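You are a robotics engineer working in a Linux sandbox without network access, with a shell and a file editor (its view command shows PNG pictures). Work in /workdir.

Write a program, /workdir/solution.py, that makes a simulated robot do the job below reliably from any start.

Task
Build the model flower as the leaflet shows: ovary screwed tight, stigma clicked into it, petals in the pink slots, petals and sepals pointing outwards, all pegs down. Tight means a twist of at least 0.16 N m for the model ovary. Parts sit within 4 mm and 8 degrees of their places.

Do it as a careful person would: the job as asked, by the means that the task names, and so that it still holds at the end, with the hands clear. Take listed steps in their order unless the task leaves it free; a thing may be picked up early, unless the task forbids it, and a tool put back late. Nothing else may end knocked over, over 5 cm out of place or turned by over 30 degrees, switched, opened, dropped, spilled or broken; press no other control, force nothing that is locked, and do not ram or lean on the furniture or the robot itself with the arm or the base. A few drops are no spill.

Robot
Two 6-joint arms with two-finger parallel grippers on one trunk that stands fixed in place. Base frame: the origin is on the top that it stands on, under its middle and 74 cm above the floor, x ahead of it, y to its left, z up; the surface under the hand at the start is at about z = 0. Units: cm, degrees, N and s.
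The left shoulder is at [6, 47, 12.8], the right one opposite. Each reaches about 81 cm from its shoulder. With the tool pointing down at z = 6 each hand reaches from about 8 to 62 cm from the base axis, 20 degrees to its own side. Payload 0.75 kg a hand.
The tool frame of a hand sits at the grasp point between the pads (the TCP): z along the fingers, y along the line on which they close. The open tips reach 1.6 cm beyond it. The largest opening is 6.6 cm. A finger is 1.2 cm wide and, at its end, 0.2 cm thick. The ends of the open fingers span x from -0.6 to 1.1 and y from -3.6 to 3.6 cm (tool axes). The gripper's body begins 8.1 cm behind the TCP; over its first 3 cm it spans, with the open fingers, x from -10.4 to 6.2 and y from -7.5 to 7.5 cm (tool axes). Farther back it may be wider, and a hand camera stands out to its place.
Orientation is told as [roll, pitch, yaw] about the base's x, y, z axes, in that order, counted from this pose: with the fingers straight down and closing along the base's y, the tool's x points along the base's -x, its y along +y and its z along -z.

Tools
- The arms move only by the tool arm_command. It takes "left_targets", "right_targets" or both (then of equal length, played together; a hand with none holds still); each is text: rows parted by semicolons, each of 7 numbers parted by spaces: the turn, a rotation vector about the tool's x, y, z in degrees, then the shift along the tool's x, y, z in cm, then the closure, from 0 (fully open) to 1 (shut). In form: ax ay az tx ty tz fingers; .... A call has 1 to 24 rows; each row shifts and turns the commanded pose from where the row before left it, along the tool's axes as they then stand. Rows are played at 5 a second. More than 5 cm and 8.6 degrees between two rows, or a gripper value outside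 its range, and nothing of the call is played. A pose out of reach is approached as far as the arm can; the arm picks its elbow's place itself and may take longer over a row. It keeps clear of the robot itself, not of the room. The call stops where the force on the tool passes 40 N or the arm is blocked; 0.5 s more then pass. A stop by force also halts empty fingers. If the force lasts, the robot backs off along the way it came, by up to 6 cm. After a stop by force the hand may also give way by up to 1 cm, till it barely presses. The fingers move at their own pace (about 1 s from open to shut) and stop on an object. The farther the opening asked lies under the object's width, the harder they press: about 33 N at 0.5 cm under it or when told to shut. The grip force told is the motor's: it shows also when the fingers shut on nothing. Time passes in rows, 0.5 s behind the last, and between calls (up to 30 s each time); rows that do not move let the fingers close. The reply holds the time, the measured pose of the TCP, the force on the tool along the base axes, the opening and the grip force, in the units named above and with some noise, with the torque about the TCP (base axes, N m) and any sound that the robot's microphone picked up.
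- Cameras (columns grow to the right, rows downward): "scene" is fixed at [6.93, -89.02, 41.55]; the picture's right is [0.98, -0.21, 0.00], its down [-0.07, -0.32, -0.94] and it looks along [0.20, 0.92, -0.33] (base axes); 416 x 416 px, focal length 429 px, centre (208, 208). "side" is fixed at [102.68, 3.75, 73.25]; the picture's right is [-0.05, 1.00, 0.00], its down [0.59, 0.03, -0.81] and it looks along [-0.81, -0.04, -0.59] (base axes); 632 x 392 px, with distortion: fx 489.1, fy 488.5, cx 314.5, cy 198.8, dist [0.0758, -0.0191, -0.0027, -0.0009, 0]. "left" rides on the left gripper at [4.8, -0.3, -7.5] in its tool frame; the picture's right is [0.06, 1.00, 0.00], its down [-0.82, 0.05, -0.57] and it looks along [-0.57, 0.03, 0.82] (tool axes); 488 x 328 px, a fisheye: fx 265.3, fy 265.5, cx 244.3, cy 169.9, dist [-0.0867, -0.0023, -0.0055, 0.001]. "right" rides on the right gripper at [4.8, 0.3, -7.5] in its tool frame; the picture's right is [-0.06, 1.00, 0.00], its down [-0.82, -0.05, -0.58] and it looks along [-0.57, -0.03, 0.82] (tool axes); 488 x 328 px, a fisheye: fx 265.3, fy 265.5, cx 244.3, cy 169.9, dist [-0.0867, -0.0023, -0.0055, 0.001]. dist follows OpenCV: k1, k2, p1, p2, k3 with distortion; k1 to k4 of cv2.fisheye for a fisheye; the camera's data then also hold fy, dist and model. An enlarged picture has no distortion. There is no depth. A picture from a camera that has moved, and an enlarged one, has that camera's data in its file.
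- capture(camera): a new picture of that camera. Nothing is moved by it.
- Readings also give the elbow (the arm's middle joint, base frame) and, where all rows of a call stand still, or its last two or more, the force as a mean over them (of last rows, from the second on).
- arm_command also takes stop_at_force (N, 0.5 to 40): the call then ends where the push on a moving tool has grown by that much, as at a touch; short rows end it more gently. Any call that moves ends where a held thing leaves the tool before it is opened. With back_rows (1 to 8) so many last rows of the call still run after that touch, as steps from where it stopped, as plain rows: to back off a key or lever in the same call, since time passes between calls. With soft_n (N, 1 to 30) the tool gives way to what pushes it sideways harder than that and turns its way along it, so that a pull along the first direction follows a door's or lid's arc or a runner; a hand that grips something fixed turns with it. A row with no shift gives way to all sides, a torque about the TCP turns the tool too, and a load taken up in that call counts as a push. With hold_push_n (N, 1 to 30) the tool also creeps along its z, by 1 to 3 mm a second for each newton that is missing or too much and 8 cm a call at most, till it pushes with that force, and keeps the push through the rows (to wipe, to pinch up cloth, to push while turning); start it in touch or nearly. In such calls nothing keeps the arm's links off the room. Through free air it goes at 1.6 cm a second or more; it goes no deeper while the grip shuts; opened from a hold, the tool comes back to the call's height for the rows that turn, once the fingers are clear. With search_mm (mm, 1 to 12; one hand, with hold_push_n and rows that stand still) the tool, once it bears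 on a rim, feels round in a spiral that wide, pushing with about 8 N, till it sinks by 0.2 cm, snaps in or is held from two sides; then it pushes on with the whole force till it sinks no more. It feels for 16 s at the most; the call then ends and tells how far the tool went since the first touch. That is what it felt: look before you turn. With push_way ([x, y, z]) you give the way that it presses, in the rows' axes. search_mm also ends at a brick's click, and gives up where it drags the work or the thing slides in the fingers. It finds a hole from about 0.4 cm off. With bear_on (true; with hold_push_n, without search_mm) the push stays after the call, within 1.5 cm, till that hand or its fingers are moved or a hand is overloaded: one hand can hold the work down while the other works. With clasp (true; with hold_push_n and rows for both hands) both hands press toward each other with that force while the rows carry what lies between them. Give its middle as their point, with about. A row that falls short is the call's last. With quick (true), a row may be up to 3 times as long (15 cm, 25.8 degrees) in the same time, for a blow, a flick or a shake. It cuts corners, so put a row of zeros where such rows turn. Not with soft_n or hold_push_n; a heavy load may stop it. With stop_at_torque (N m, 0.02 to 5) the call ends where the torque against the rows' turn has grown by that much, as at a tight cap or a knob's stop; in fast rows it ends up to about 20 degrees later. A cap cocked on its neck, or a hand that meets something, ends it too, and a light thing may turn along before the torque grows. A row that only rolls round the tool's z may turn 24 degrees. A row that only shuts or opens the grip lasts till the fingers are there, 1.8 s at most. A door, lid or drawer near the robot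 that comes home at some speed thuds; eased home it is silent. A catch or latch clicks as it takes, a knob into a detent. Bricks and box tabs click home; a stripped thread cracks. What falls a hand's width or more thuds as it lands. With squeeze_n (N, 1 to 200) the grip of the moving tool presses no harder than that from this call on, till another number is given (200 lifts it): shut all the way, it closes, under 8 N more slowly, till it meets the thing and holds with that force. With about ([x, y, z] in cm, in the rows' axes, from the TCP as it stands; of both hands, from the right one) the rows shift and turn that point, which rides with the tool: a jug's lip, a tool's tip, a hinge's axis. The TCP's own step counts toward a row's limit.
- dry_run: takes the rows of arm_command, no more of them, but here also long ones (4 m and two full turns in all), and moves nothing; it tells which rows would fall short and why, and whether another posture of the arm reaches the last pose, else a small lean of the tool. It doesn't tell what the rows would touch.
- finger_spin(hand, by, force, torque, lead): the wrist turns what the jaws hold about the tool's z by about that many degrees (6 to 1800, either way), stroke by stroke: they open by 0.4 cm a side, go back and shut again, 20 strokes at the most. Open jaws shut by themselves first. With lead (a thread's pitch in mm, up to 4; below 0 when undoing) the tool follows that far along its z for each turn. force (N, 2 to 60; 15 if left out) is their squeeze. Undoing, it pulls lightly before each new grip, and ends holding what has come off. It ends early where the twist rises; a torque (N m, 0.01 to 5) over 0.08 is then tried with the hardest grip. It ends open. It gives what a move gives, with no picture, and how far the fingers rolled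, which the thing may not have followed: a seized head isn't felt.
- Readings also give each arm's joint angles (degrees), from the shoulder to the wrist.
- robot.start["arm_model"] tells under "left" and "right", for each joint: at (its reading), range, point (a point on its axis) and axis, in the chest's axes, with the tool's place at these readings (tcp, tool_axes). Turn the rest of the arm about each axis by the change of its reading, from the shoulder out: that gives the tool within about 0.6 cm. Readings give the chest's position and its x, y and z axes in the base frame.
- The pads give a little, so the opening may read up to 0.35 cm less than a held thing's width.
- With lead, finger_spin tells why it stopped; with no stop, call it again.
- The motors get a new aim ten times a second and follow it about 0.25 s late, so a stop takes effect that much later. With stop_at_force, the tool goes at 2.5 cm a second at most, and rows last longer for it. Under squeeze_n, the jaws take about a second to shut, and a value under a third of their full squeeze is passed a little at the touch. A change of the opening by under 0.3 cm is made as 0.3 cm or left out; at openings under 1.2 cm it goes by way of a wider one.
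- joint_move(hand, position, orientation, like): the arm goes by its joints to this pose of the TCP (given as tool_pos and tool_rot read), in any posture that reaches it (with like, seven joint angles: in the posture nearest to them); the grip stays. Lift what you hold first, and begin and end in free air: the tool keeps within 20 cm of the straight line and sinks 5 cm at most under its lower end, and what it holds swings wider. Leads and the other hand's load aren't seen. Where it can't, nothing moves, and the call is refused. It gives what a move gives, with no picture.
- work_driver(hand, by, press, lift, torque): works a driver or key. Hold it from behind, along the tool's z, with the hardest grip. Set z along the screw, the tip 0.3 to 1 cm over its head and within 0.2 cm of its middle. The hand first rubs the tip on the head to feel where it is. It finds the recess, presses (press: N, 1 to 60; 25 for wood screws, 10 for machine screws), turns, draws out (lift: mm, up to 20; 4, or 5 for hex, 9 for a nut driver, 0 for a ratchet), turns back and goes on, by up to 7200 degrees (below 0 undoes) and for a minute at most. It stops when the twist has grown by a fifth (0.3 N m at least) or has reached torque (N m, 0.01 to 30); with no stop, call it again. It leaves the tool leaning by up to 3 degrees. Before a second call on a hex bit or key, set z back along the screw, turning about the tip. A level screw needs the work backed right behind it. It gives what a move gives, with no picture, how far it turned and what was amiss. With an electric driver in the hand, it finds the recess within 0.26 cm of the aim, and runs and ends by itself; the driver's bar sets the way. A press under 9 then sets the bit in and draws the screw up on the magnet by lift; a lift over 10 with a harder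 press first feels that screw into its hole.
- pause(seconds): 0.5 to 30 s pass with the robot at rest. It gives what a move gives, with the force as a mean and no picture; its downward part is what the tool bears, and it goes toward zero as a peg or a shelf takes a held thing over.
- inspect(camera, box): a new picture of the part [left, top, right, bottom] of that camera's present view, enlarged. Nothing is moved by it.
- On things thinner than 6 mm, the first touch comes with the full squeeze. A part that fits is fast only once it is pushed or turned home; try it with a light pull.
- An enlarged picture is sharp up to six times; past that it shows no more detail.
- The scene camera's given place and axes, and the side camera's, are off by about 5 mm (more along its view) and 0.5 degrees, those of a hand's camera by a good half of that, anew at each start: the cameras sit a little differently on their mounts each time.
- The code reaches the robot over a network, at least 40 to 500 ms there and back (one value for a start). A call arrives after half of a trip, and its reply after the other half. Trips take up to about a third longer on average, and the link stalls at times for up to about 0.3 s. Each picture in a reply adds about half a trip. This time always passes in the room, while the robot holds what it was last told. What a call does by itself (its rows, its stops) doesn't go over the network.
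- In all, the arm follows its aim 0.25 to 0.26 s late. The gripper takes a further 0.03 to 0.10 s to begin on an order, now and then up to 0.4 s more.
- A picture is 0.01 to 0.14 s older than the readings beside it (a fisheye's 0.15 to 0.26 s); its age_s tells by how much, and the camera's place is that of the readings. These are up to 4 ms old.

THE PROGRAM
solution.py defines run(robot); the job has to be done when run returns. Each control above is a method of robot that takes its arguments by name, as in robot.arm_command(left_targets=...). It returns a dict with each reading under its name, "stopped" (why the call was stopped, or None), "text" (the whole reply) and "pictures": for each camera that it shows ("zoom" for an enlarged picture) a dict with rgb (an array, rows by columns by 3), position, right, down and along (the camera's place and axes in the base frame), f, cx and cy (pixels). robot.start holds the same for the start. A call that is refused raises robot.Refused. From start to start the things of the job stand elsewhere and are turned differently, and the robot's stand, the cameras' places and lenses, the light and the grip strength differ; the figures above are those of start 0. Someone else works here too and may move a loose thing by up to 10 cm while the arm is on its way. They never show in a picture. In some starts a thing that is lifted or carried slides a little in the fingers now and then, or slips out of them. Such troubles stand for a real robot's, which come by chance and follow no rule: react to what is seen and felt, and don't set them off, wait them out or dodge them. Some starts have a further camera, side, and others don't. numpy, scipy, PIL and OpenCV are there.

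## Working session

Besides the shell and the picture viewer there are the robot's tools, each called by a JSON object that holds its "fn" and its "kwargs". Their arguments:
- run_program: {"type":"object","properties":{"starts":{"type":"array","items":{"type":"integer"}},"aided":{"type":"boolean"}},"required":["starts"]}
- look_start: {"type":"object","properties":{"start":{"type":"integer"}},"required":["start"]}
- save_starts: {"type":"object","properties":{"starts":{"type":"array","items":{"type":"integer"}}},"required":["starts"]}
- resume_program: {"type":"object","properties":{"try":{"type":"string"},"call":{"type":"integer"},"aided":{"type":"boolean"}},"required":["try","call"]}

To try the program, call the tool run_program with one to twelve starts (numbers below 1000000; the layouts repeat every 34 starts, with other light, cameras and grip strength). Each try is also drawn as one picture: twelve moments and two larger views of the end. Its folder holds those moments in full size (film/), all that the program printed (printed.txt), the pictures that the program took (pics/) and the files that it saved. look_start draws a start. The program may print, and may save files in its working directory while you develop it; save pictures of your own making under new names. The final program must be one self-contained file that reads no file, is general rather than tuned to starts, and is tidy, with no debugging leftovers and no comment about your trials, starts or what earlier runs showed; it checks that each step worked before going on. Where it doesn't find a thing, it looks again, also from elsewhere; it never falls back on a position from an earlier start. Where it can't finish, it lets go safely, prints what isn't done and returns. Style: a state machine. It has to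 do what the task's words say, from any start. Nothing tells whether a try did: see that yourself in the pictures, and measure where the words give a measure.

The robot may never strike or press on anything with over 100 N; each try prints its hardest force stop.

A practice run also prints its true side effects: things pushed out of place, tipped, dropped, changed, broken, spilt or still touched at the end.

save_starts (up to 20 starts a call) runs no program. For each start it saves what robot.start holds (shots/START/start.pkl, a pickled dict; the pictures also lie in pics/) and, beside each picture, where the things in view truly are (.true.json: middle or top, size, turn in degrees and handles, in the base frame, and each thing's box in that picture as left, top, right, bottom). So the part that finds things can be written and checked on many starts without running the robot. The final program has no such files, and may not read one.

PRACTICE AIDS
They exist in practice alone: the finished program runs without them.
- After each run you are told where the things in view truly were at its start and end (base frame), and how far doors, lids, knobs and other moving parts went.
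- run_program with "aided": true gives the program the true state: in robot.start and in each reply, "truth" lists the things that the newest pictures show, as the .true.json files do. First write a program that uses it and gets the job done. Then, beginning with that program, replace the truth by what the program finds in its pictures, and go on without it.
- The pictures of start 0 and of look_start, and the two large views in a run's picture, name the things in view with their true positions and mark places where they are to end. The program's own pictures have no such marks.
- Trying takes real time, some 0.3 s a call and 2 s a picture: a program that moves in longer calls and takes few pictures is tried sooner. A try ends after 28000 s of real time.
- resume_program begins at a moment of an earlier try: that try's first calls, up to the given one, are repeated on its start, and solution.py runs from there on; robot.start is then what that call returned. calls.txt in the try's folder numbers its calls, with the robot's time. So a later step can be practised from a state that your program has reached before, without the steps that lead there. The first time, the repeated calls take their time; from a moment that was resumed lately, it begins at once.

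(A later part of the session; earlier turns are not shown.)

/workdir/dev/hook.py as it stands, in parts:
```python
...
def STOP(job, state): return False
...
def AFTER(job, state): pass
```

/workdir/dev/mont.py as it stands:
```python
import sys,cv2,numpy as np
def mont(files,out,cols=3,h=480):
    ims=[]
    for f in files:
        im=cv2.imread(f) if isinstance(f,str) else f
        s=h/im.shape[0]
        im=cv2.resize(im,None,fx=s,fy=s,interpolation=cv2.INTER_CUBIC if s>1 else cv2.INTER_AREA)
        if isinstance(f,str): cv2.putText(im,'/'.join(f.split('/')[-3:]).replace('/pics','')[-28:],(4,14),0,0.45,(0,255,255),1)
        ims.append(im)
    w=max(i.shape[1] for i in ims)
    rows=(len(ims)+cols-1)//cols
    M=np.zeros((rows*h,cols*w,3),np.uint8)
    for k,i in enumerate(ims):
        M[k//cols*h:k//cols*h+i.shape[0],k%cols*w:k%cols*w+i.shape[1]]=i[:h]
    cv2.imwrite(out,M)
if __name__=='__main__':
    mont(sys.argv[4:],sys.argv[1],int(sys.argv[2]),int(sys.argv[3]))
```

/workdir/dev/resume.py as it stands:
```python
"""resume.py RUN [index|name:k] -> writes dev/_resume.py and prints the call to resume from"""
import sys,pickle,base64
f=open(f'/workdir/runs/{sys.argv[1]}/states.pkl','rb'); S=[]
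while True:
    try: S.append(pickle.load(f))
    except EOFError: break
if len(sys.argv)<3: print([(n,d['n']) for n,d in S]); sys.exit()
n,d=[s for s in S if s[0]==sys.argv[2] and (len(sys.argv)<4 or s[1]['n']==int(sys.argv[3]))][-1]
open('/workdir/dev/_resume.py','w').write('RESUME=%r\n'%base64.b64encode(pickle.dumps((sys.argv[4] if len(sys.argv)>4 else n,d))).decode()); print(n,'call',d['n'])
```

{"fn": "run_program", "kwargs": {"starts": [10,16]}}

```text
start 10: the program ran to its end; ended at 127 s after 77 calls; force stops 0; side effects: bloom ovary is still touched; picture: runs/013_start10/film.png
truly, at the start (base frame, cm): flower model stand middle [27.4, 0.6, 6.3], turned -65.0 degrees; model petal middle [29.9, 36.0, 2.8], turned -95.0 degrees; model sepal middle [29.9, -21.1, 2.0], turned -96.0 degrees; model stamen middle [45.2, -22.7, 4.8], turned -96.0 degrees; model petal middle [29.2, 27.4, 2.8], turned -95.0 degrees; model sepal middle [29.4, -26.1, 2.0], turned -96.0 degrees; model stamen middle [44.7, -27.6, 4.8], turned -96.0 degrees; model petal middle [28.5, 18.9, 2.8], turned -95.0 degrees; model sepal middle [18.6, -32.3, 0.9], turned -165.0 degrees; model stamen middle [44.2, -32.6, 4.8], turned -96.0 degrees; model petal middle [45.3, 38.9, 1.4], turned -172.0 degrees; model sepal middle [28.3, -36.0, 2.0], turned -96.0 degrees; model stamen middle [43.7, -37.6, 4.8], turned -96.0 degrees; model petal middle [40.2, 26.5, 2.8], turned -95.0 degrees; model sepal middle [27.8, -41.0, 2.0], turned -96.0 degrees; model stamen middle [43.2, -42.6, 4.8], turned -96.0 degrees
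truly, at the end (base frame, cm): flower model stand middle [27.4, 0.6, 6.3], turned -65.0 degrees; model petal middle [29.9, 36.0, 2.8], turned -95.0 degrees; model sepal middle [29.9, -21.1, 2.0], turned -96.0 degrees; model stamen middle [45.2, -22.7, 4.8], turned -96.0 degrees; model petal middle [29.2, 27.4, 2.8], turned -95.0 degrees; model sepal middle [29.4, -26.1, 2.0], turned -96.0 degrees; model stamen middle [44.7, -27.6, 4.8], turned -96.0 degrees; model petal middle [28.5, 18.9, 2.8], turned -95.0 degrees; model sepal middle [18.6, -32.3, 0.9], turned -165.0 degrees; model stamen middle [44.2, -32.6, 4.8], turned -96.0 degrees; model petal middle [45.3, 38.9, 1.4], turned -172.0 degrees; model sepal middle [28.3, -36.0, 2.0], turned -96.0 degrees; model stamen middle [43.7, -37.6, 4.8], turned -96.0 degrees; model petal middle [40.2, 26.5, 2.8], turned -95.0 degrees; model sepal middle [27.8, -41.0, 2.0], turned -96.0 degrees; model stamen middle [43.2, -42.6, 4.8], turned -96.0 degrees
t 127.2 calls 77 pics 29

start 16: the program ran to its end; ended at 149 s after 89 calls; force stops 0; side effects: bloom ovary is still touched; picture: runs/013_start16/film.png
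truly, at the start (base frame, cm): flower model stand middle [28.2, 6.7, 6.3], turned 126.0 degrees; model petal middle [23.6, 42.9, 2.8], turned -88.0 degrees; model sepal middle [17.7, -13.8, 1.9], turned -96.0 degrees; model stamen middle [36.5, -16.5, 4.8], turned -90.0 degrees; model petal middle [23.8, 34.3, 2.8], turned -88.0 degrees; model sepal middle [21.1, -21.5, 2.0], turned -90.0 degrees; model stamen middle [36.5, -21.5, 4.8], turned -90.0 degrees; model petal middle [24.1, 25.7, 2.8], turned -88.0 degrees; model sepal middle [10.0, -22.6, 0.9], turned -58.0 degrees; model stamen middle [36.5, -26.5, 4.8], turned -90.0 degrees; model petal middle [34.6, 43.2, 2.8], turned -88.0 degrees; model sepal middle [21.1, -31.5, 2.0], turned -90.0 degrees; model stamen middle [36.5, -31.5, 4.8], turned -90.0 degrees; model petal middle [34.8, 34.6, 2.8], turned -88.0 degrees; model sepal middle [21.1, -36.5, 2.0], turned -90.0 degrees; model stamen middle [36.5, -36.5, 4.8], turned -90.0 degrees
truly, at the end (base frame, cm): flower model stand middle [28.2, 6.7, 6.3], turned 126.0 degrees; model petal middle [23.6, 42.9, 2.8], turned -88.0 degrees; model sepal middle [17.7, -13.8, 1.9], turned -96.0 degrees; model stamen middle [36.5, -16.5, 4.8], turned -90.0 degrees; model petal middle [23.8, 34.3, 2.8], turned -88.0 degrees; model sepal middle [21.1, -21.5, 2.0], turned -90.0 degrees; model stamen middle [36.5, -21.5, 4.8], turned -90.0 degrees; model petal middle [24.1, 25.7, 2.8], turned -88.0 degrees; model sepal middle [10.0, -22.6, 0.9], turned -58.0 degrees; model stamen middle [36.5, -26.5, 4.8], turned -90.0 degrees; model petal middle [34.6, 43.2, 2.8], turned -88.0 degrees; model sepal middle [21.1, -31.5, 2.0], turned -90.0 degrees; model stamen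 middle [36.5, -31.5, 4.8], turned -90.0 degrees; model petal middle [34.8, 34.6, 2.8], turned -88.0 degrees; model sepal middle [21.1, -36.5, 2.0], turned -90.0 degrees; model stamen middle [36.5, -36.5, 4.8], turned -90.0 degrees
t 148.7 calls 89 pics 31
```

```bash
cd /workdir
cat runs/013_start10/log.txt; cat runs/013_start16/log.txt; python3 dev/mont.py view/a.png 4 330 runs/013_start10/o*.jpg
```

```text
[0 0] CALIBRATE
[30 42]   cal [27.75  0.31 11.2   0.    0.   60.78] [ 0.37 -0.02 -0.12  0.37 -2.04  0.95] [-0.56  0.04  0.12 -0.82  0.78 -1.19]
[30 42] SURVEY
[51 73]   cpu 16.31
[51 73]   missing {} boards 2 leaflet True
[51 73] CHOOSE
[51 73] FETCH ovary [43.4 18.2  3.8] [ 1.  0. -0.] left 0/45 5.91 RELAY
[54 91]     sight_part pic 24 q 0.88 seen 1.00 n1 [-0.14 -0.13 -0.11 -0.47 -1.64 -2.15]
[55 93]     trim 0 True [ 0.21  0.06  0.09  0.55 -0.13 -0.27] -> [ 0.21  0.06  0.09  0.55 -0.13 -0.27]
[56 94]     trim 0 True [ 0.08  0.1  -0.02  0.28 -0.09 -0.02] -> [ 0.08  0.1  -0.02  0.28 -0.09 -0.02]
[58 97]     opening 3.5
[58 97] CARRY
[59 97]     sight_held pic 25 q 0.69 seen 0.92 n1 [-0.21  0.    0.14  0.14  2.87  0.25]
[59 97] LAY_DOWN
[62 104]     trim 1 True [-0.08 -0.   -0.33  0.04  0.37  0.48] -> [-0.1  -0.03 -0.09 -0.7   0.87  0.19]
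[64 107] CHOOSE
[64 107] FETCH ovary [12.1  8.   2.2] [0. 0. 1.] left 0/0 0.0 
[66 111]     sight_part pic 26 q 0.89 seen 1.00 n1 [-0.13 -0.14 -0.07 -0.27  0.99 -0.5 ]
[67 113]     trim 0 True [ 0.08 -0.1   0.07  0.13  0.12 -0.09] -> [ 0.08 -0.1   0.07  0.13  0.12 -0.09]
[68 114]     trim 0 True [ 0.05  0.12 -0.02  0.27  0.1  -0.11] -> [ 0.05  0.12 -0.02  0.27  0.1  -0.11]
[70 118]     opening 3.45
[70 118] CARRY
[71 118]     sight_held pic 27 q 0.90 seen 1.00 n1 [0.01 0.02 0.03 0.27 1.32 0.35]
[71 118] INSERT
[73 123]     sight_stand pic 28 q 0.95 seen 0.75 n1 [ 0.02  0.02 -0.04 -0.53 -0.17 -0.03]
[73 123] ALIGN
[75 124]     sight_held pic 29 q 0.98 seen 1.00 n1 [ 0.02 -0.01 -0.03  0.09 -0.02  0.06]
[75 124]     sight_stand pic 29 q 0.92 seen 0.74 n1 [ 0.    0.02 -0.02 -0.1  -0.14  0.08]
[76 125]     trim 1 True [-0.01 -0.04 -0.3  -0.42 -0.12  0.33] -> [-0.05  0.01 -0.27 -0.27  0.04  0.23]
[76 125] SEAT
[77 127] ovary seated [0.07 0.01 0.39]
[77 127] END
[0 0] CALIBRATE
[30 44]   cal [28.5   6.85 11.2   0.    0.   36.61] [-0.68 -0.36  0.32  0.32  0.01  1.29] [-1.22 -0.43  0.31  3.33 -0.75  0.5 ]
[30 44] SURVEY
[51 77]   cpu 16.29
[51 77]   missing {} boards 2 leaflet True
[51 77] CHOOSE
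[51 77] FETCH ovary [37.8 23.   3.8] [ 1. -0. -0.] left 0/90 11.79 RELAY
[54 94]     sight_part pic 24 q 1.00 seen 1.00 n1 [-0.09  0.01 -0.14  0.53 -0.76 -0.67]
[55 96]     trim 0 True [ 0.07 -0.07  0.06 -0.14 -0.17 -0.06] -> [ 0.07 -0.07  0.06 -0.14 -0.17 -0.06]
[56 98]     trim 0 True [ 0.04 -0.    0.07 -0.08  0.05  0.02] -> [ 0.04 -0.    0.07 -0.08  0.05  0.02]
[58 101]     opening 3.5
[58 101] CARRY
[59 101]     sight_held pic 25 q 0.96 seen 1.00 n1 [ 0.03  0.02 -0.04  0.08  0.18 -0.12]
[59 101] LAY_DOWN
[62 107]     trim 1 True [ 0.06 -0.12 -0.28 -0.18 -0.01  0.1 ] -> [ 0.03 -0.   -0.09 -0.08  0.09  0.1 ]
[64 111] CHOOSE
[64 111] FETCH ovary [13.5 18.   1.8] [ 1.  0. -0.] left 0/55 6.79 RELAY
[66 113]     sight_part pic 26 q 0.98 seen 1.00 n1 [ 0.12  0.09  0.08  0.05 -1.89 -2.4 ]
[67 115]     trim 0 True [-0.09  0.05  0.04 -0.19 -0.08 -0.05] -> [-0.09  0.05  0.04 -0.19 -0.08 -0.05]
[68 117]     trim 0 True [ 0.01  0.02 -0.07 -0.1  -0.07  0.09] -> [ 0.01  0.02 -0.07 -0.1  -0.07  0.09]
[70 120]     opening 3.5
[70 120] CARRY
[71 120]     sight_held pic 27 q 0.95 seen 0.92 n1 [ 0.05  0.02 -0.   -0.27  0.5  -0.02]
[71 120] LAY_DOWN
[74 128]     trim 1 True [ 0.05  0.01 -0.45 -0.   -0.14  0.18] -> [-0.03 -0.01 -0.09 -0.06  0.36  0.06]
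[76 132] CHOOSE
[76 132] FETCH ovary [14.  18.   2.2] [0. 0. 1.] left 0/0 0.0 
[78 134]     sight_part pic 28 q 1.00 seen 1.00 n1 [ 0.   -0.07 -0.04 -0.24 -0.2  -2.2 ]
[79 136]     trim 0 True [-0.03 -0.    0.01 -0.32  0.18  0.34] -> [-0.03 -0.    0.01 -0.32  0.18  0.34]
[80 138]     trim 0 True [-0.04  0.1  -0.06 -0.3   0.1   0.32] -> [-0.04  0.1  -0.06 -0.3   0.1   0.32]
[82 141]     opening 3.5
[82 141] CARRY
[83 141]     sight_held pic 29 q 0.93 seen 1.00 n1 [-0.05  0.02  0.01 -0.04  1.67 -0.02]
[83 141] INSERT
[85 144]     sight_stand pic 30 q 0.95 seen 0.79 n1 [-0.02  0.1   0.   -0.22  0.3   0.03]
[85 144] ALIGN
[87 145]     sight_held pic 31 q 0.96 seen 1.00 n1 [ 0.01  0.   -0.04  0.13 -0.15  0.04]
[87 145]     sight_stand pic 31 q 0.93 seen 0.78 n1 [ 0.02 -0.05  0.01 -0.08  0.17  0.04]
[88 147]     trim 1 True [ 0.02 -0.18 -0.72  0.12  0.32 -0.44] -> [ 0.05 -0.06 -0.16 -0.22 -0.05  0.34]
[88 147] SEAT
[89 149] ovary seated [-0.04  0.03  0.36]
[89 149] END
```

View /workdir/view/a.png

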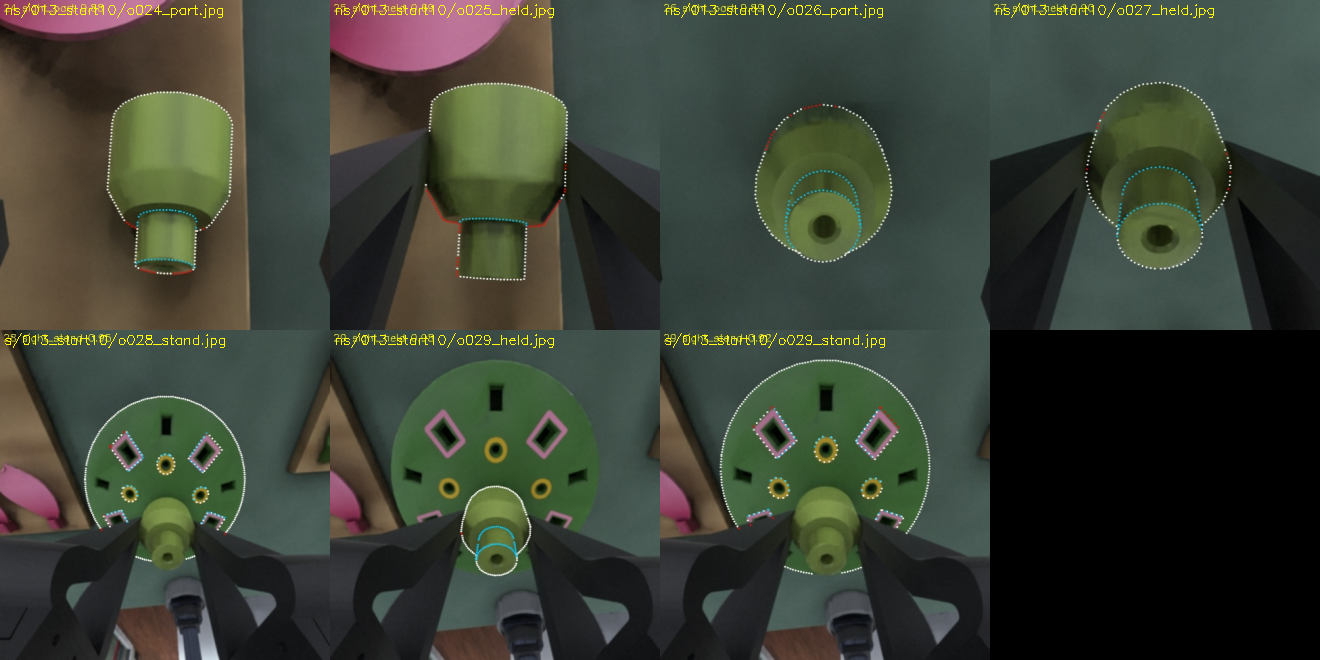

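```bash
cd /workdir; ls; wc -l src/*.py
```

```text
dev
pics
runs
shots
solution.py
src
start0
view
  160 src/a_geom.py
   89 src/b_shapes.py
   53 src/c_parts.py
  361 src/d_vision.py
  225 src/e_arm.py
  232 src/f_scene.py
  202 src/g_plan.py
  402 src/h_job.py
 1724 total
```

```bash
cd /workdir; cat src/h_job.py
```

```text
# ---------------------------------------------------------------- the job

# Views of the disc: how far the hand leans out, swings aside and is spun.
DISC_VIEWS = [(0, 0, 0), (10, 22, -70), (35, -10, -135), (20, -22, -30), (5, -20, 70), (30, 20, 135)]
# Views of one side of the table: the tool's x, y and z, and its heading.
TABLE_VIEWS = [(14, 22, 26, 0), (14, 22, 26, 40), (34, 40, 26, 80), (29, 46, 22, 120), (39, 10, 26, 180)]
HOVER = 0.6


def viewpoint(arm, target, lean, swing, spin, distance=25):
    """Joint angles from which the hand's camera looks at a point, or None."""
    sight = apply(arm.mount, distance * unit([0, -0.3, 1]))
    for more in range(0, 40, 8):
        R = (rot_z(azimuth(target - arm.chain.shoulder)) @ rot([swing * arm.side, 0, 0]) @ rot_y(-lean - more)
             @ rot_z(spin * arm.side) @ FINGERS_DOWN)
        q = arm.solve(pose(R, target - R @ sight))
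        if q is not None:
            return q
    return None


def slip(a, b, kind):
    """Distance and angle between two poses of a part; a round part's turn about its axis doesn't count."""
    centre = kind.shape.centre
    distance = np.linalg.norm(apply(a, centre) - apply(b, centre))
    return distance, angle_between(a[:3, 2], b[:3, 2]) if kind.is_round else gap(a, b)[1]


class Job:
    """A state machine: each state is a method that returns the next one, or None at the end."""

    def __init__(self, robot):
        self.robot = robot
        self.arms = [Arm(robot, hand) for hand in HANDS]
        self.scene = Scene(self.arms)
        self.arm, self.parked, self.calibrated = self.arms[1], set(), False
        self.plan = None
        self.held = None
        self.visits = collections.Counter()
        self.abandoned = set()

    def run(self):
        state = self.calibrate
        while state is not None:
            self.visits[state.__name__] += 1
            try:
                state = state()
            except (Stopped, self.robot.Refused) as trouble:
                print("interrupted:", trouble)
                state = self.recover if self.visits["recover"] < 15 else None

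    # Getting about

    def travel(self, goal, arm=None):
        arm = arm or self.arm
        arm.regain_aim()
        load = np.zeros((0, 3)) if self.held is None else apply(self.held, self.plan.part.kind.coarse)
        self.parked.discard(arm)
        arm.follow(Room(self.scene).route(arm, goal, load), 9.0 if self.held is None else 7.0)

    def park(self, arm):
        if arm not in self.parked:
            self.travel(arm.chain.inverse(pose(FINGERS_DOWN, [24, arm.side * 44, 27])), arm)
            self.parked.add(arm)

    def use(self, arm):
        """Makes this the working arm; the other one gets out of its way."""
        self.park(self.arms[1 - self.arms.index(arm)])
        self.arm = arm

    # Looking

    def with_load(self, view):
        if self.held is not None:
            view.blockers.append((self.plan.part.kind.shape, self.arm.tool @ self.held))
        return view

    def search_stand(self, view):
        """Fit of the disc wherever a view shows it, or None."""
        scene = self.scene
        yaws = range(0, 72, 6) if scene.stand is None else azimuth(scene.stand[:3, 0]) + np.arange(-36, 36, 6)
        looks = Looks([MARKS, DISC], ["green", "yellow", "pink"], [EZ], yaws, 0.5, True, scene.flower())
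        space = grid(np.arange(10, 54, 1.0), np.arange(-22, 23, 1.0), [DISC_LEVEL])
        return next(Search(looks, [view], []).finds(space, looks.usual, 4), None)

    def find_stand(self):
        """Looks for the stand from several places above the table."""
        for x, y, spin in ((30, 0, 0), (30, -10, 60), (30, 10, -60), (38, 0, -120), (22, 0, 0)):
            q = viewpoint(self.arm, np.array([x, y, self.scene.top()]), 5, 0, spin, 28 + 8 * (self.held is not None))
            if q is not None:
                self.travel(q)
                fit = self.search_stand(self.with_load(self.arm.look()))
                if fit:
                    self.scene.stand = fit.pose
                    return True
        return False

    def sight_stand(self, view, reach):
        """Corrects the stand's pose by a view of it; tells whether it was there."""
        scene = self.scene
        fit = Fit([MARKS, DISC], scene.stand, [view], reach, (reach, reach, 0.2, 0.5, 0.5, 3 * reach),
                  riders=scene.flower())
        if fit.quality > 0.6:
            scene.stand = fit.pose
        return fit.quality > 0.6

    def view_flower(self):
        return self.with_load(self.arm.zoom(apply(self.scene.stand, DISC.vertices), 2.5))

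    def sight_part(self, part):
        """The pose of a loose part from a close view, or None if it is not about where it was."""
        kind, others = part.kind, self.scene.things(part)
        view = self.arm.zoom(apply(part.pose, kind.coarse), 1.5)
        fit = Fit([kind.shape], part.pose, [view], 0.7, (0.4, 0.4, 0.4, 6, 6, 6), others)
        if fit.quality < 0.8:
            other = Search(kind.looks, [view], others).fit_at(apply(part.pose, kind.looks.anchor), kind.looks.usual)
            fit = other if other.quality > fit.quality + 0.1 else fit
        return fit.pose if fit.quality > 0.55 else None

    def sight_held(self, view, reach):
        """Corrects the held part's pose in the hand by a view of it; tells whether it was seen."""
        kind, tool = self.plan.part.kind, self.arm.tool
        view.blockers = fingers_at(tool, self.arm.opening)
        fit = Fit([kind.shape], tool @ self.held, [view], reach, np.array([0.5, 0.15, 0.5, 3, 10, 3]) * reach,
                  [(shape, self.scene.stand @ T) for shape, T in self.scene.flower()], pivot=inv(self.held) @ shift(PAD))
        if fit.quality > 0.5:
            self.held = inv(tool) @ fit.pose
        self.with_load(view)
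        return fit.quality > 0.5

    def holding(self):
        return -0.6 < self.arm.opening - self.plan.pick.grasp.width < 0.35

    # States

    def calibrate(self):
        """Finds the stand and learns from views of it where the hands and their cameras truly are."""
        scene, sightings = self.scene, []
        scene.stand = None
        for arm in self.arms[::-1]:
            self.use(arm)
            if scene.stand is None and not self.find_stand():
                break
            for way in DISC_VIEWS:
                q = viewpoint(arm, scene.stand[:3, 3], *way)
                if q is not None:
                    self.travel(q)
                    view = self.view_flower()
                    fit = self.search_stand(view)
                    if fit:
                        fit = Fit([MARKS, DISC], fit.pose, [view], 0.1, (3, 3, 3, 30, 30, 30))
                        sightings.append((arm, arm.read, inv(view.place) @ fit.pose))
                        scene.stand, misfit = calibrate(self.arms, sightings)
            if sum(sighting[0] is arm for sighting in sightings) < 4 or misfit > 2.5:
                break
        else:
            self.calibrated = True
            return self.survey
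        for arm in self.arms:
            arm.offsets, arm.mount = np.zeros(6), MOUNTS[arm.hand]
        return self.calibrate if self.visits["calibrate"] < 4 else self.finish

    def survey(self):
        """Looks over the table for the boards, the leaflet and the parts whose places aren't known."""
        scene, rounds = self.scene, self.visits["survey"] - 1
        wanted = [kind for kind in KINDS.values() if kind not in self.abandoned]
        for arm in sorted(self.arms, key=lambda arm: arm is not self.arm):
            if any(scene.missing(kind) for kind in wanted):
                self.use(arm)
                arm.set_opening(6.6)
                views = []
                for x, y, z, yaw in TABLE_VIEWS:
                    yaw += (0, 25, -20, 45, 12, -35)[rounds % 6]
                    q = within_reach(arm, pose(rot_z(-arm.side * yaw) @ rot_y(15) @ FINGERS_DOWN, [x, arm.side * y, z]))
                    if q is not None:
                        self.travel(q)
                        views.append(arm.look())
                self.take_stock(views, arm.side)
        return self.choose

    def take_stock(self, views, side):
        """Brings the scene up to date with the views of one side of the table."""
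        scene = self.scene
        if scene.leaflet is None:
            scene.leaflet = find_leaflet(views)
        if not any(side * board[1, 3] > 0 for board in scene.boards):
            space = grid(np.arange(15, 50, 1.0), side * np.arange(15, 50, 1.0), [BOARD_LEVEL])
            for fit in itertools.islice(Search(BOARD_LOOKS, views, scene.things()).finds(space, BOARD_LOOKS.usual), 1):
                scene.boards.append(pose(rot_z(azimuth(fit.pose[:3, 0])), [*fit.pose[:2, 3], BOARD_LEVEL]))
        for part in [part for part in scene.loose if side * part.centre[1] > 0]:
            fit = Fit([part.kind.shape], part.pose, views, 0.5, others=scene.things(part), play=0.25)
            if fit.seen > 0.25 and fit.quality < 0.45:
                scene.loose.remove(part)
        for kind in KINDS.values():
            levels = [0.8, 1.8, 2.8, 3.8] + ([kind.looks.anchor[2] + BOARD_LEVEL] if kind.is_round else [])
            space = grid(np.arange(-2, 54, 0.6), side * np.arange(-9, 60, 0.6), levels)
            if scene.missing(kind):
                finds = Search(kind.looks, views, scene.things()).finds(space, kind.looks.usual)
                for fit in itertools.islice(finds, scene.missing(kind)):
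                    scene.loose.append(Part(kind, scene.settled(kind, fit.pose)))

    def choose(self):
        """Plans the next move of the first step of the leaflet that isn't done."""
        scene = self.scene
        for kind in KINDS.values():
            if kind in self.abandoned or not scene.free_seats(kind):
                continue
            self.plan = Planner(scene, kind).choose() if any(part.kind is kind for part in scene.loose) else None
            if self.plan is not None and self.plan.part.moves < 8:
                return self.fetch
            self.visits[kind] += 1
            if self.visits[kind] < 4:
                scene.loose = [part for part in scene.loose if part.kind is not kind]
                return self.survey
            self.abandoned.add(kind)
        return self.finish

    def fetch(self):
        """Looks at the chosen part from close by, takes it, and looks how it sits in the hand."""
        scene, part, pick = self.scene, self.plan.part, self.plan.pick
        arm, grasp, kind = pick.arm, pick.grasp, part.kind
        self.use(arm)
        arm.set_opening(grasp.wide)
        self.travel(arm.solve(pick.tool @ STANDOFF))
        part.moves += 1
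        seen = self.sight_part(part)
        if seen is None:
            scene.loose.remove(part)
            return self.survey
        part.pose = scene.settled(kind, seen)
        moves = moves_at(kind, part.pose, [Move(0, arm, grasp)])
        moves = [move for move in moves if (np.array(gap(move.tool, pick.tool)) < (1.5, 14)).all()]
        move = plan_reach(Room(scene, part), sorted(moves, key=lambda move: gap(move.tool, pick.tool)[1])[:1])
        if move.cost >= NEVER:
            return self.choose
        tool = shift(seen[:3, 3] - part.pose[:3, 3]) @ move.tool
        arm.set_opening(grasp.width + 2 * SLACK)
        arm.line(tool @ shift([0, 0, -2.0]))
        arm.trim(tool @ shift([0, 0, -2.0]), PAD, (0.25, 0.5, 2.5), 2)
        arm.line(tool, 1.5)
        arm.trim(tool, PAD, (0.16, 0.16, 2.0), 3)
        error = untwist(shift(-PAD) @ inv(arm.tool) @ tool @ shift(PAD)) * [1, 0, 1, 0, 1, 0]
        arm.grip(0)
        if not self.holding():
            part.failures += 1
            self.let_go()
            return self.choose
        self.held = shift(PAD) @ twist(error) @ shift(-PAD) @ inv(grasp.tool)
        scene.loose.remove(part)
        arm.line(shift(3 * EZ) @ arm.tool, 1.5)
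        return self.carry

    def carry(self):
        """Makes sure of the held part and decides where it goes."""
        arm, plan, kind = self.arm, self.plan, self.plan.part.kind
        if not self.holding():
            return self.lost
        self.sight_held(arm.zoom(apply(arm.tool @ self.held, kind.coarse), 1.0), 0.5)
        return self.lay_down if plan.seat is None else self.insert

    def lost(self):
        """The part has left the hand."""
        print("lost a", self.plan.part.kind.name)
        self.held = None
        return self.survey

    def let_go(self):
        """Opens the fingers and draws the hand back."""
        arm = self.arm
        arm.grip(max(arm.opening, self.plan.pick.grasp.width) + 2 * RELEASE)
        self.held = None
        arm.follow([arm.chain.inverse(arm.tool @ shift([0, 0, -1.5])), within_reach(arm, arm.tool @ STANDOFF)], 3.0)

    def lay_down(self):
        """Lays the held part on the table."""
        scene, arm, part = self.scene, self.arm, self.plan.part
        room, kind = Room(scene), part.kind
        hold = Move(0, arm, Grasp(inv(self.held), self.plan.pick.grasp.width))
        move = Move() if self.plan.spot is None else plan_reach(room, moves_at(kind, self.plan.spot, [hold]))
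        if move.cost >= NEVER:
            move = Planner(scene, kind).anywhere(hold)
        self.travel(arm.solve(shift(3 * EZ) @ move.tool))
        arm.line(shift(0.3 * EZ) @ move.tool, 1.5)
        arm.trim(shift(-0.1 * EZ) @ move.tool, apply(self.held, kind.shape.centre), (0.6, 0.15, 3.0), 2)
        part.pose = scene.settled(kind, arm.tool @ self.held)
        scene.loose.append(part)
        self.let_go()
        return self.choose

    def seat_move(self):
        """The move that fits the held part: into the planned seat if that is about as good as any, else the best."""
        room, kind = Room(self.scene), self.plan.part.kind
        grasp = Grasp(inv(self.held), self.plan.pick.grasp.width)
        options = [(plan_seat(room, kind, seat, self.arm, grasp), seat) for seat in self.scene.free_seats(kind)]
        move, self.plan.seat = min(options, key=lambda option: option[0].cost - 8 * (option[1] is self.plan.seat))
        return move

    def insert(self):
        """Takes the held part over the flower, checks where that stands, and goes down to just above the seat."""
        scene, arm, kind = self.scene, self.arm, self.plan.part.kind
        for _ in range(4):
            move, before = self.seat_move(), scene.stand
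            if move.cost >= NEVER:
                break
            lowest = apply(move.tool @ self.held, kind.coarse)[:, 2].min()
            above = within_reach(arm, shift((scene.top() + 1.8 - lowest) * EZ) @ move.tool)
            if above is None:
                break
            self.travel(above)
            if not self.sight_stand(self.view_flower(), 0.7) and not self.find_stand():
                break
            if gap(before, scene.stand)[0] < 1.5:
                self.plan.pick.tool = scene.stand @ inv(before) @ move.tool
                return self.align
        self.plan.spot = None
        self.plan.part.failures += 1
        return self.lay_down

    def entry(self):
        """Joint angles with the held part's foot just above its seat, and with the part home.

        Only the shoulder moves between them, which takes the part straight down without jerks from other joints.
        """
        arm, kind = self.arm, self.plan.part.kind
        place = self.scene.stand @ self.plan.seat
        if kind.is_round:
            place = frame(place[:3, 2], (self.plan.pick.tool @ self.held)[:3, 0], place[:3, 3])
        middle = arm.chain.inverse(shift(0.7 * kind.depth * EZ) @ place @ inv(self.held))
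        if middle is None:
            raise Stopped("out of reach")
        per_cm = math.degrees(1 / np.linalg.norm((place[:3, 3] - arm.chain.shoulder)[:2])) * np.eye(6)[1]
        return middle - per_cm * (0.3 * kind.depth + HOVER), middle + per_cm * 0.7 * kind.depth

    def align(self):
        """Brings the part's foot right over its seat by what the hand's camera sees."""
        scene, arm, kind = self.scene, self.arm, self.plan.part.kind
        arm.line(shift(0.4 * EZ) @ arm.chain.forward(self.entry()[0]))
        for _ in range(4):
            if not self.holding():
                return self.lost
            view = self.with_load(arm.zoom(np.vstack([apply(scene.stand, MARKS.vertices),
                                                      apply(arm.tool @ self.held, kind.coarse)]), 1.2))
            self.sight_held(view, 0.25)
            self.sight_stand(view, 0.3)
            goal, foot = arm.chain.forward(self.entry()[0]), apply(self.held, kind.foot)
            away = np.linalg.norm(arm.miss(arm.joints, goal, foot)[:2])
            if arm.trim(goal, foot, (0.08, 0.3, 1.8)) and away < 0.5:
                break
        return self.seat

    def seat(self):
        """Lowers the part into its seat and checks by the arm's readings that it went all the way."""
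        scene, arm, part = self.scene, self.arm, self.plan.part
        home = self.entry()[1]
        arm.lower(home[1] + 0.5 - arm.joints[1])
        short = apply(inv(scene.stand @ self.plan.seat) @ arm.tool @ self.held, part.kind.foot) - part.kind.foot
        print(part.kind.name, "seated", short.round(2))
        if short[2] > 0.45 and part.kind.name not in ("ovary", "stigma"):
            part.failures += 1
            arm.lower(self.entry()[0][1] - 0.3 - arm.joints[1])
            return self.align if part.failures % 4 else self.lay_down
        part.pose = self.plan.seat
        if part.kind.name == "ovary":
            return self.tighten
        if part.kind.name == "stigma":
            return self.press
        scene.fitted.append(part)
        self.let_go()
        return self.choose

    def tighten(self):
        return None

    def press(self):
        return None

    def recover(self):
        """Gets the hand free after an interrupted move."""
        arm = self.arm
        arm.regain_aim()
        if self.held is not None and not self.holding():
            self.lost()
        q = within_reach(arm, shift(4 * EZ) @ arm.tool)
        if q is not None:
            arm.follow([q], 2.0, free=False)
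        if not self.calibrated:
            return self.calibrate
        return self.choose if self.held is None else self.carry

    def finish(self):
        for arm in self.arms:
            self.park(arm)
        for kind in KINDS.values():
            if self.scene.free_seats(kind):
                print("not done:", len(self.scene.free_seats(kind)), kind.name)
        return None


def run(robot):
    Job(robot).run()
```

```bash
cd /workdir; cat src/e_arm.py
```

```text
# ---------------------------------------------------------------- the arms

MOUNTS = {"left": twist([4.755, -0.285, -7.52, -28.08, -26.445, 83.65]),
          "right": twist([4.755, 0.285, -7.52, -26.865, -28.53, 90.22])}


class Stopped(Exception):
    """A move ended before its last row."""


class Arm:
    """One arm, moved by its joints. Poses and angles are the true ones, as far as the calibration knows them."""

    JITTER = np.array([0.09, 0.2, 0.28, 0.13, 0.25, 0.12])

    def __init__(self, robot, hand):
        self.robot, self.hand = robot, hand
        self.side = 1 if hand == "left" else -1
        self.chain = Chain(hand, robot.start)
        self.lens, self.mount, self.cast = robot.start["pictures"][hand], MOUNTS[hand], np.zeros(2)
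        self.offsets = np.zeros(6)
        self.lags = {way: np.zeros(6) for way in (-1, 0, 1)}
        self.closure, self.sure = 0.0, False
        self.note(robot.start)
        self.aim = self.read
        self.cast = self.view(straightened(self.lens)).mat_cast()

    # What the arm reads

    def note(self, reply):
        turned = Rotation.from_euler("xyz", reply[self.hand + "_tool_rot"], degrees=True).as_matrix()
        self.read = self.chain.inverse(pose(turned @ FINGERS_DOWN, reply[self.hand + "_tool_pos"]))
        angles = np.delete(reply[self.hand + "_joint angles"], 2)
        if self.read is None or np.abs(self.read - angles).max() > 2:
            self.read = angles
        self.opening, self.reply = reply[self.hand + "_gripper_width"], reply

    @property
    def joints(self):
        return self.read + self.offsets

    @property
    def tool(self):
        return self.chain.forward(self.joints)

    def solve(self, T):
        """Joint angles for this pose of the tool, or None where they would be near a limit or a dead point."""
        q = self.chain.inverse(T)
        if q is None:
            return None
        read, (low, high) = q - self.offsets, self.chain.limits.T
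        easy = 26 < q[2] < 165 and read[2] > 22 and abs(q[3]) < 115 and min(q[4], read[4]) > 14
        return q if easy and (read > low + 3).all() and (read < high - 3).all() else None

    # Pictures

    def view(self, picture):
        return View(picture, self.tool @ self.mount, self.cast, fingers_at(self.tool, self.opening))

    def look(self):
        return self.view(straightened(self.robot.capture(camera=self.hand)["pictures"][self.hand]))

    def zoom(self, points, pad=1.0):
        """An enlarged view that holds these points and a pad of some centimetres round them."""
        local = apply(inv(self.tool @ self.mount), points)
        local[:, 2] = np.maximum(local[:, 2], 1.0)
        px = cv2.fisheye.projectPoints(local[:, None], np.zeros(3), np.zeros(3), lens_matrix(self.lens),
                                       np.array(self.lens["dist"]))[0][:, 0]
        pad = pad * self.lens["f"] / np.linalg.norm(local, axis=1).min()
        rows, columns = self.lens["rgb"].shape[:2]
        frame_low, frame_high = np.array([(columns - rows) / 2 - 20, 0]), np.array([(columns + rows) / 2 + 20, rows])
        low = np.clip(px.min(0) - pad, frame_low, frame_high - 80)
        high = np.clip(px.max(0) + pad, low + 80, frame_high)
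        box = [int(v) for v in (*low, *high)]
        return self.view(self.robot.inspect(camera=self.hand, box=box)["pictures"]["zoom"])

    # Moves

    def aim_for(self, q, ways):
        """The aim at which joints that move in these ways (-1, 0, 1) come to rest at q, against weight and friction."""
        elbow, wrist, _ = self.chain.links(q)
        sag = 0.02 * sum(np.linalg.norm((p - self.chain.shoulder)[:2]) for p in (elbow, wrist))
        friction = np.array([0.28, 0.3 + 0.35 * sag, 0.45, 0.15, 0.15, 0.25])
        learnt = np.array([self.lags[way][k] for k, way in enumerate(ways)])
        return q - self.offsets - np.array([0, sag, 0.5, 0, 0, 0]) + ways * friction - learnt

    def learn(self, q, ways):
        for k, (way, miss) in enumerate(zip(ways, np.clip(self.joints - q, -0.8, 0.8))):
            if way:
                self.lags[way][k] += 0.35 * miss
                self.lags[-way][k] += 0.1 * miss
        self.lags[0] = (self.lags[1] + self.lags[-1]) / 2

    def play(self, aims, **options):
        """Sends joint aims as rows."""
        rows = []
        for aim in aims:
            move = untwist(inv(self.chain.forward(self.aim)) @ self.chain.forward(aim))
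            rows.append(" ".join(f"{v:.5f}" for v in (*move[3:], *move[:3], self.closure)))
            self.aim = aim
        for k in range(0, len(rows), 24):
            self.note(self.robot.arm_command(**{self.hand + "_targets": ";".join(rows[k:k + 24])}, **options))
            if self.reply["stopped"]:
                self.lose_aim()
                raise Stopped(self.reply["stopped"])

    def lose_aim(self):
        self.aim, self.sure = self.aim_for(self.joints, np.zeros(6, int)), False

    def regain_aim(self):
        """Makes the commanded pose known again; the hand must be in free air."""
        if not self.sure:
            self.lose_aim()
            T = self.chain.forward(self.aim)
            angles = Rotation.from_matrix(T[:3, :3] @ FINGERS_DOWN).as_euler("xyz", degrees=True)
            self.note(self.robot.joint_move(hand=self.hand, position=T[:3, 3].tolist(), orientation=angles.tolist(),
                                            like=np.insert(self.aim, 2, 0).tolist()))
            self.sure = True

    def follow(self, path, pace=9.0, free=True, settle=2):
        """Goes through these joint angles at up to pace cm a row, starting and ending gently."""
        corners = [self.joints, *path]
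        fine = np.vstack([np.linspace(a, b, 12, endpoint=False) for a, b in zip(corners, corners[1:])] + [path[-1]])
        poses = [self.chain.forward(q) for q in fine]
        moves = np.array([gap(a, b) for a, b in zip(poses, poses[1:])]) / [1, 2]
        effort = np.cumsum([0, *np.maximum(moves.max(1), np.abs(np.diff(fine, axis=0)).max(1) / 2.2) / pace + 1e-6])
        for count in itertools.count(1):
            steps = np.minimum(1, np.minimum(np.arange(count) + 1, count - np.arange(count) - 0.4) / 2.2)
            if steps.sum() >= effort[-1]:
                break
        marks = np.cumsum(steps) * effort[-1] / steps.sum()
        ways, last, aims = np.zeros(6, int), self.joints, []
        for q in np.column_stack([np.interp(marks, effort, column) for column in fine.T]):
            moved = np.abs(q - last) > 0.12
            ways, last = np.where(moved, np.sign(q - last), ways).astype(int), np.where(moved, q, last)
            aims.append(self.aim_for(q, ways))
        self.play(aims + aims[-1:] * settle, **(dict(quick=True) if pace > 3.5 else {}))
        if free:
            self.learn(path[-1], ways)

    def line(self, T, pace=3.0, free=True):
        """Moves the tool straight to this pose."""
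        path = [self.chain.inverse(blend(self.tool, T, t)) for t in np.linspace(0, 1, 5)[1:]]
        if any(q is None for q in path):
            raise Stopped("out of reach")
        self.follow(path, pace, free)

    def trim(self, T, point, bounds, tries=6):
        """Nudges the fewest joints until a point of the tool is where it would be at T.

        bounds holds the errors that may remain: sideways and upward in cm, and in degrees.
        """
        weights = 1 / np.repeat(bounds, (2, 1, 3))
        for attempt in range(tries + 1):
            q = self.joints
            error = self.miss(q, T, point) * weights
            if max(np.linalg.norm(error[:2]), abs(error[2]), np.linalg.norm(error[3:])) < 1:
                return True
            if attempt == tries:
                return False
            J = np.column_stack([error - self.miss(q + 0.01 * e, T, point) * weights for e in np.eye(6)]) / 0.01
            options = []
            for chosen in list(itertools.product((0, 1), repeat=6))[1:]:
                A = J * chosen
                change = np.linalg.lstsq(A, error, rcond=1e-6)[0] * chosen
                options.append((((error - A @ change) ** 2).sum() + ((A * self.JITTER) ** 2).sum(), change))
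            change = min(options, key=lambda option: option[0])[1]
            ways = np.sign(change).astype(int)
            aim = self.aim_for(q + change, ways)
            count = int(np.abs(change).max() / 2) + 1
            self.play([self.aim + (aim - self.aim) * (k + 1) / count for k in range(count)])
            self.learn(q + change, ways)

    def lower(self, degrees, pace=0.5):
        """Turns the shoulder alone, which moves the hand up or down."""
        ways = np.eye(6, dtype=int)[1] * (1 if degrees > 0 else -1)
        aim = self.aim.copy()
        aim[1] = self.aim_for(self.joints + abs(degrees) * ways, ways)[1]
        self.play([*np.linspace(self.aim, aim, int(abs(aim[1] - self.aim[1]) / pace) + 2)[1:], aim])

    def miss(self, q, T, point):
        here = self.chain.forward(q)
        return np.concatenate([apply(T, point) - apply(here, point), rotvec(T[:3, :3] @ here[:3, :3].T)])

    def set_opening(self, opening):
        """The fingers go to this opening with the next move."""
        self.closure = float(np.clip(1 - opening / 6.6, 0, 1))

    def grip(self, opening, **options):
        self.set_opening(opening)
        self.play([self.aim], **options)


def calibrate(arms, sightings):
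    """Sets the arms' joint offsets and camera mounts from sightings of the disc.

    A sighting holds an arm, its readings, and the disc's pose in its camera's axes.
    Gives the disc's pose and the misfit of the sightings, which is about 1 if they agree.
    """
    spreads = np.array([1.2, 0.5, 0.5, 3.5, 3.5, 3.5, 0.25, 0.25, 0.25, 0.3, 0.3, 0.3])
    arm, read, seen = sightings[0]
    first = arm.chain.forward(read + arm.offsets) @ arm.mount @ seen

    def disc(x):
        return pose(rot_z(azimuth(first[:3, 0]) + x[2]), [first[0, 3] + x[0], first[1, 3] + x[1], DISC_LEVEL])

    def residuals(x):
        errors = dict(zip(arms, x[3:].reshape(-1, 12)))
        found = [error / spreads for error in errors.values()]
        for arm, read, seen in sightings:
            T = arm.chain.forward(read + errors[arm][:6]) @ MOUNTS[arm.hand] @ twist(errors[arm][6:]) @ seen
            found.append(untwist(inv(disc(x)) @ nearest_spoke(T, disc(x))) / np.repeat((0.05, 0.2), 3))
        return np.concatenate(found)

    result = least_squares(residuals, np.zeros(3 + 12 * len(arms)))
    for arm, error in zip(arms, result.x[3:].reshape(-1, 12)):
        arm.offsets, arm.mount = error[:6], MOUNTS[arm.hand] @ twist(error[6:])
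    return disc(result.x), math.sqrt(2 * result.cost / (6 * len(sightings)))


def nearest_spoke(T, like):
    """The disc looks the same every fifth of a turn; this is the one of its poses that is nearest to another."""
    return min((T @ spoke for spoke in SPOKES), key=lambda option: gap(option, like)[1])
```

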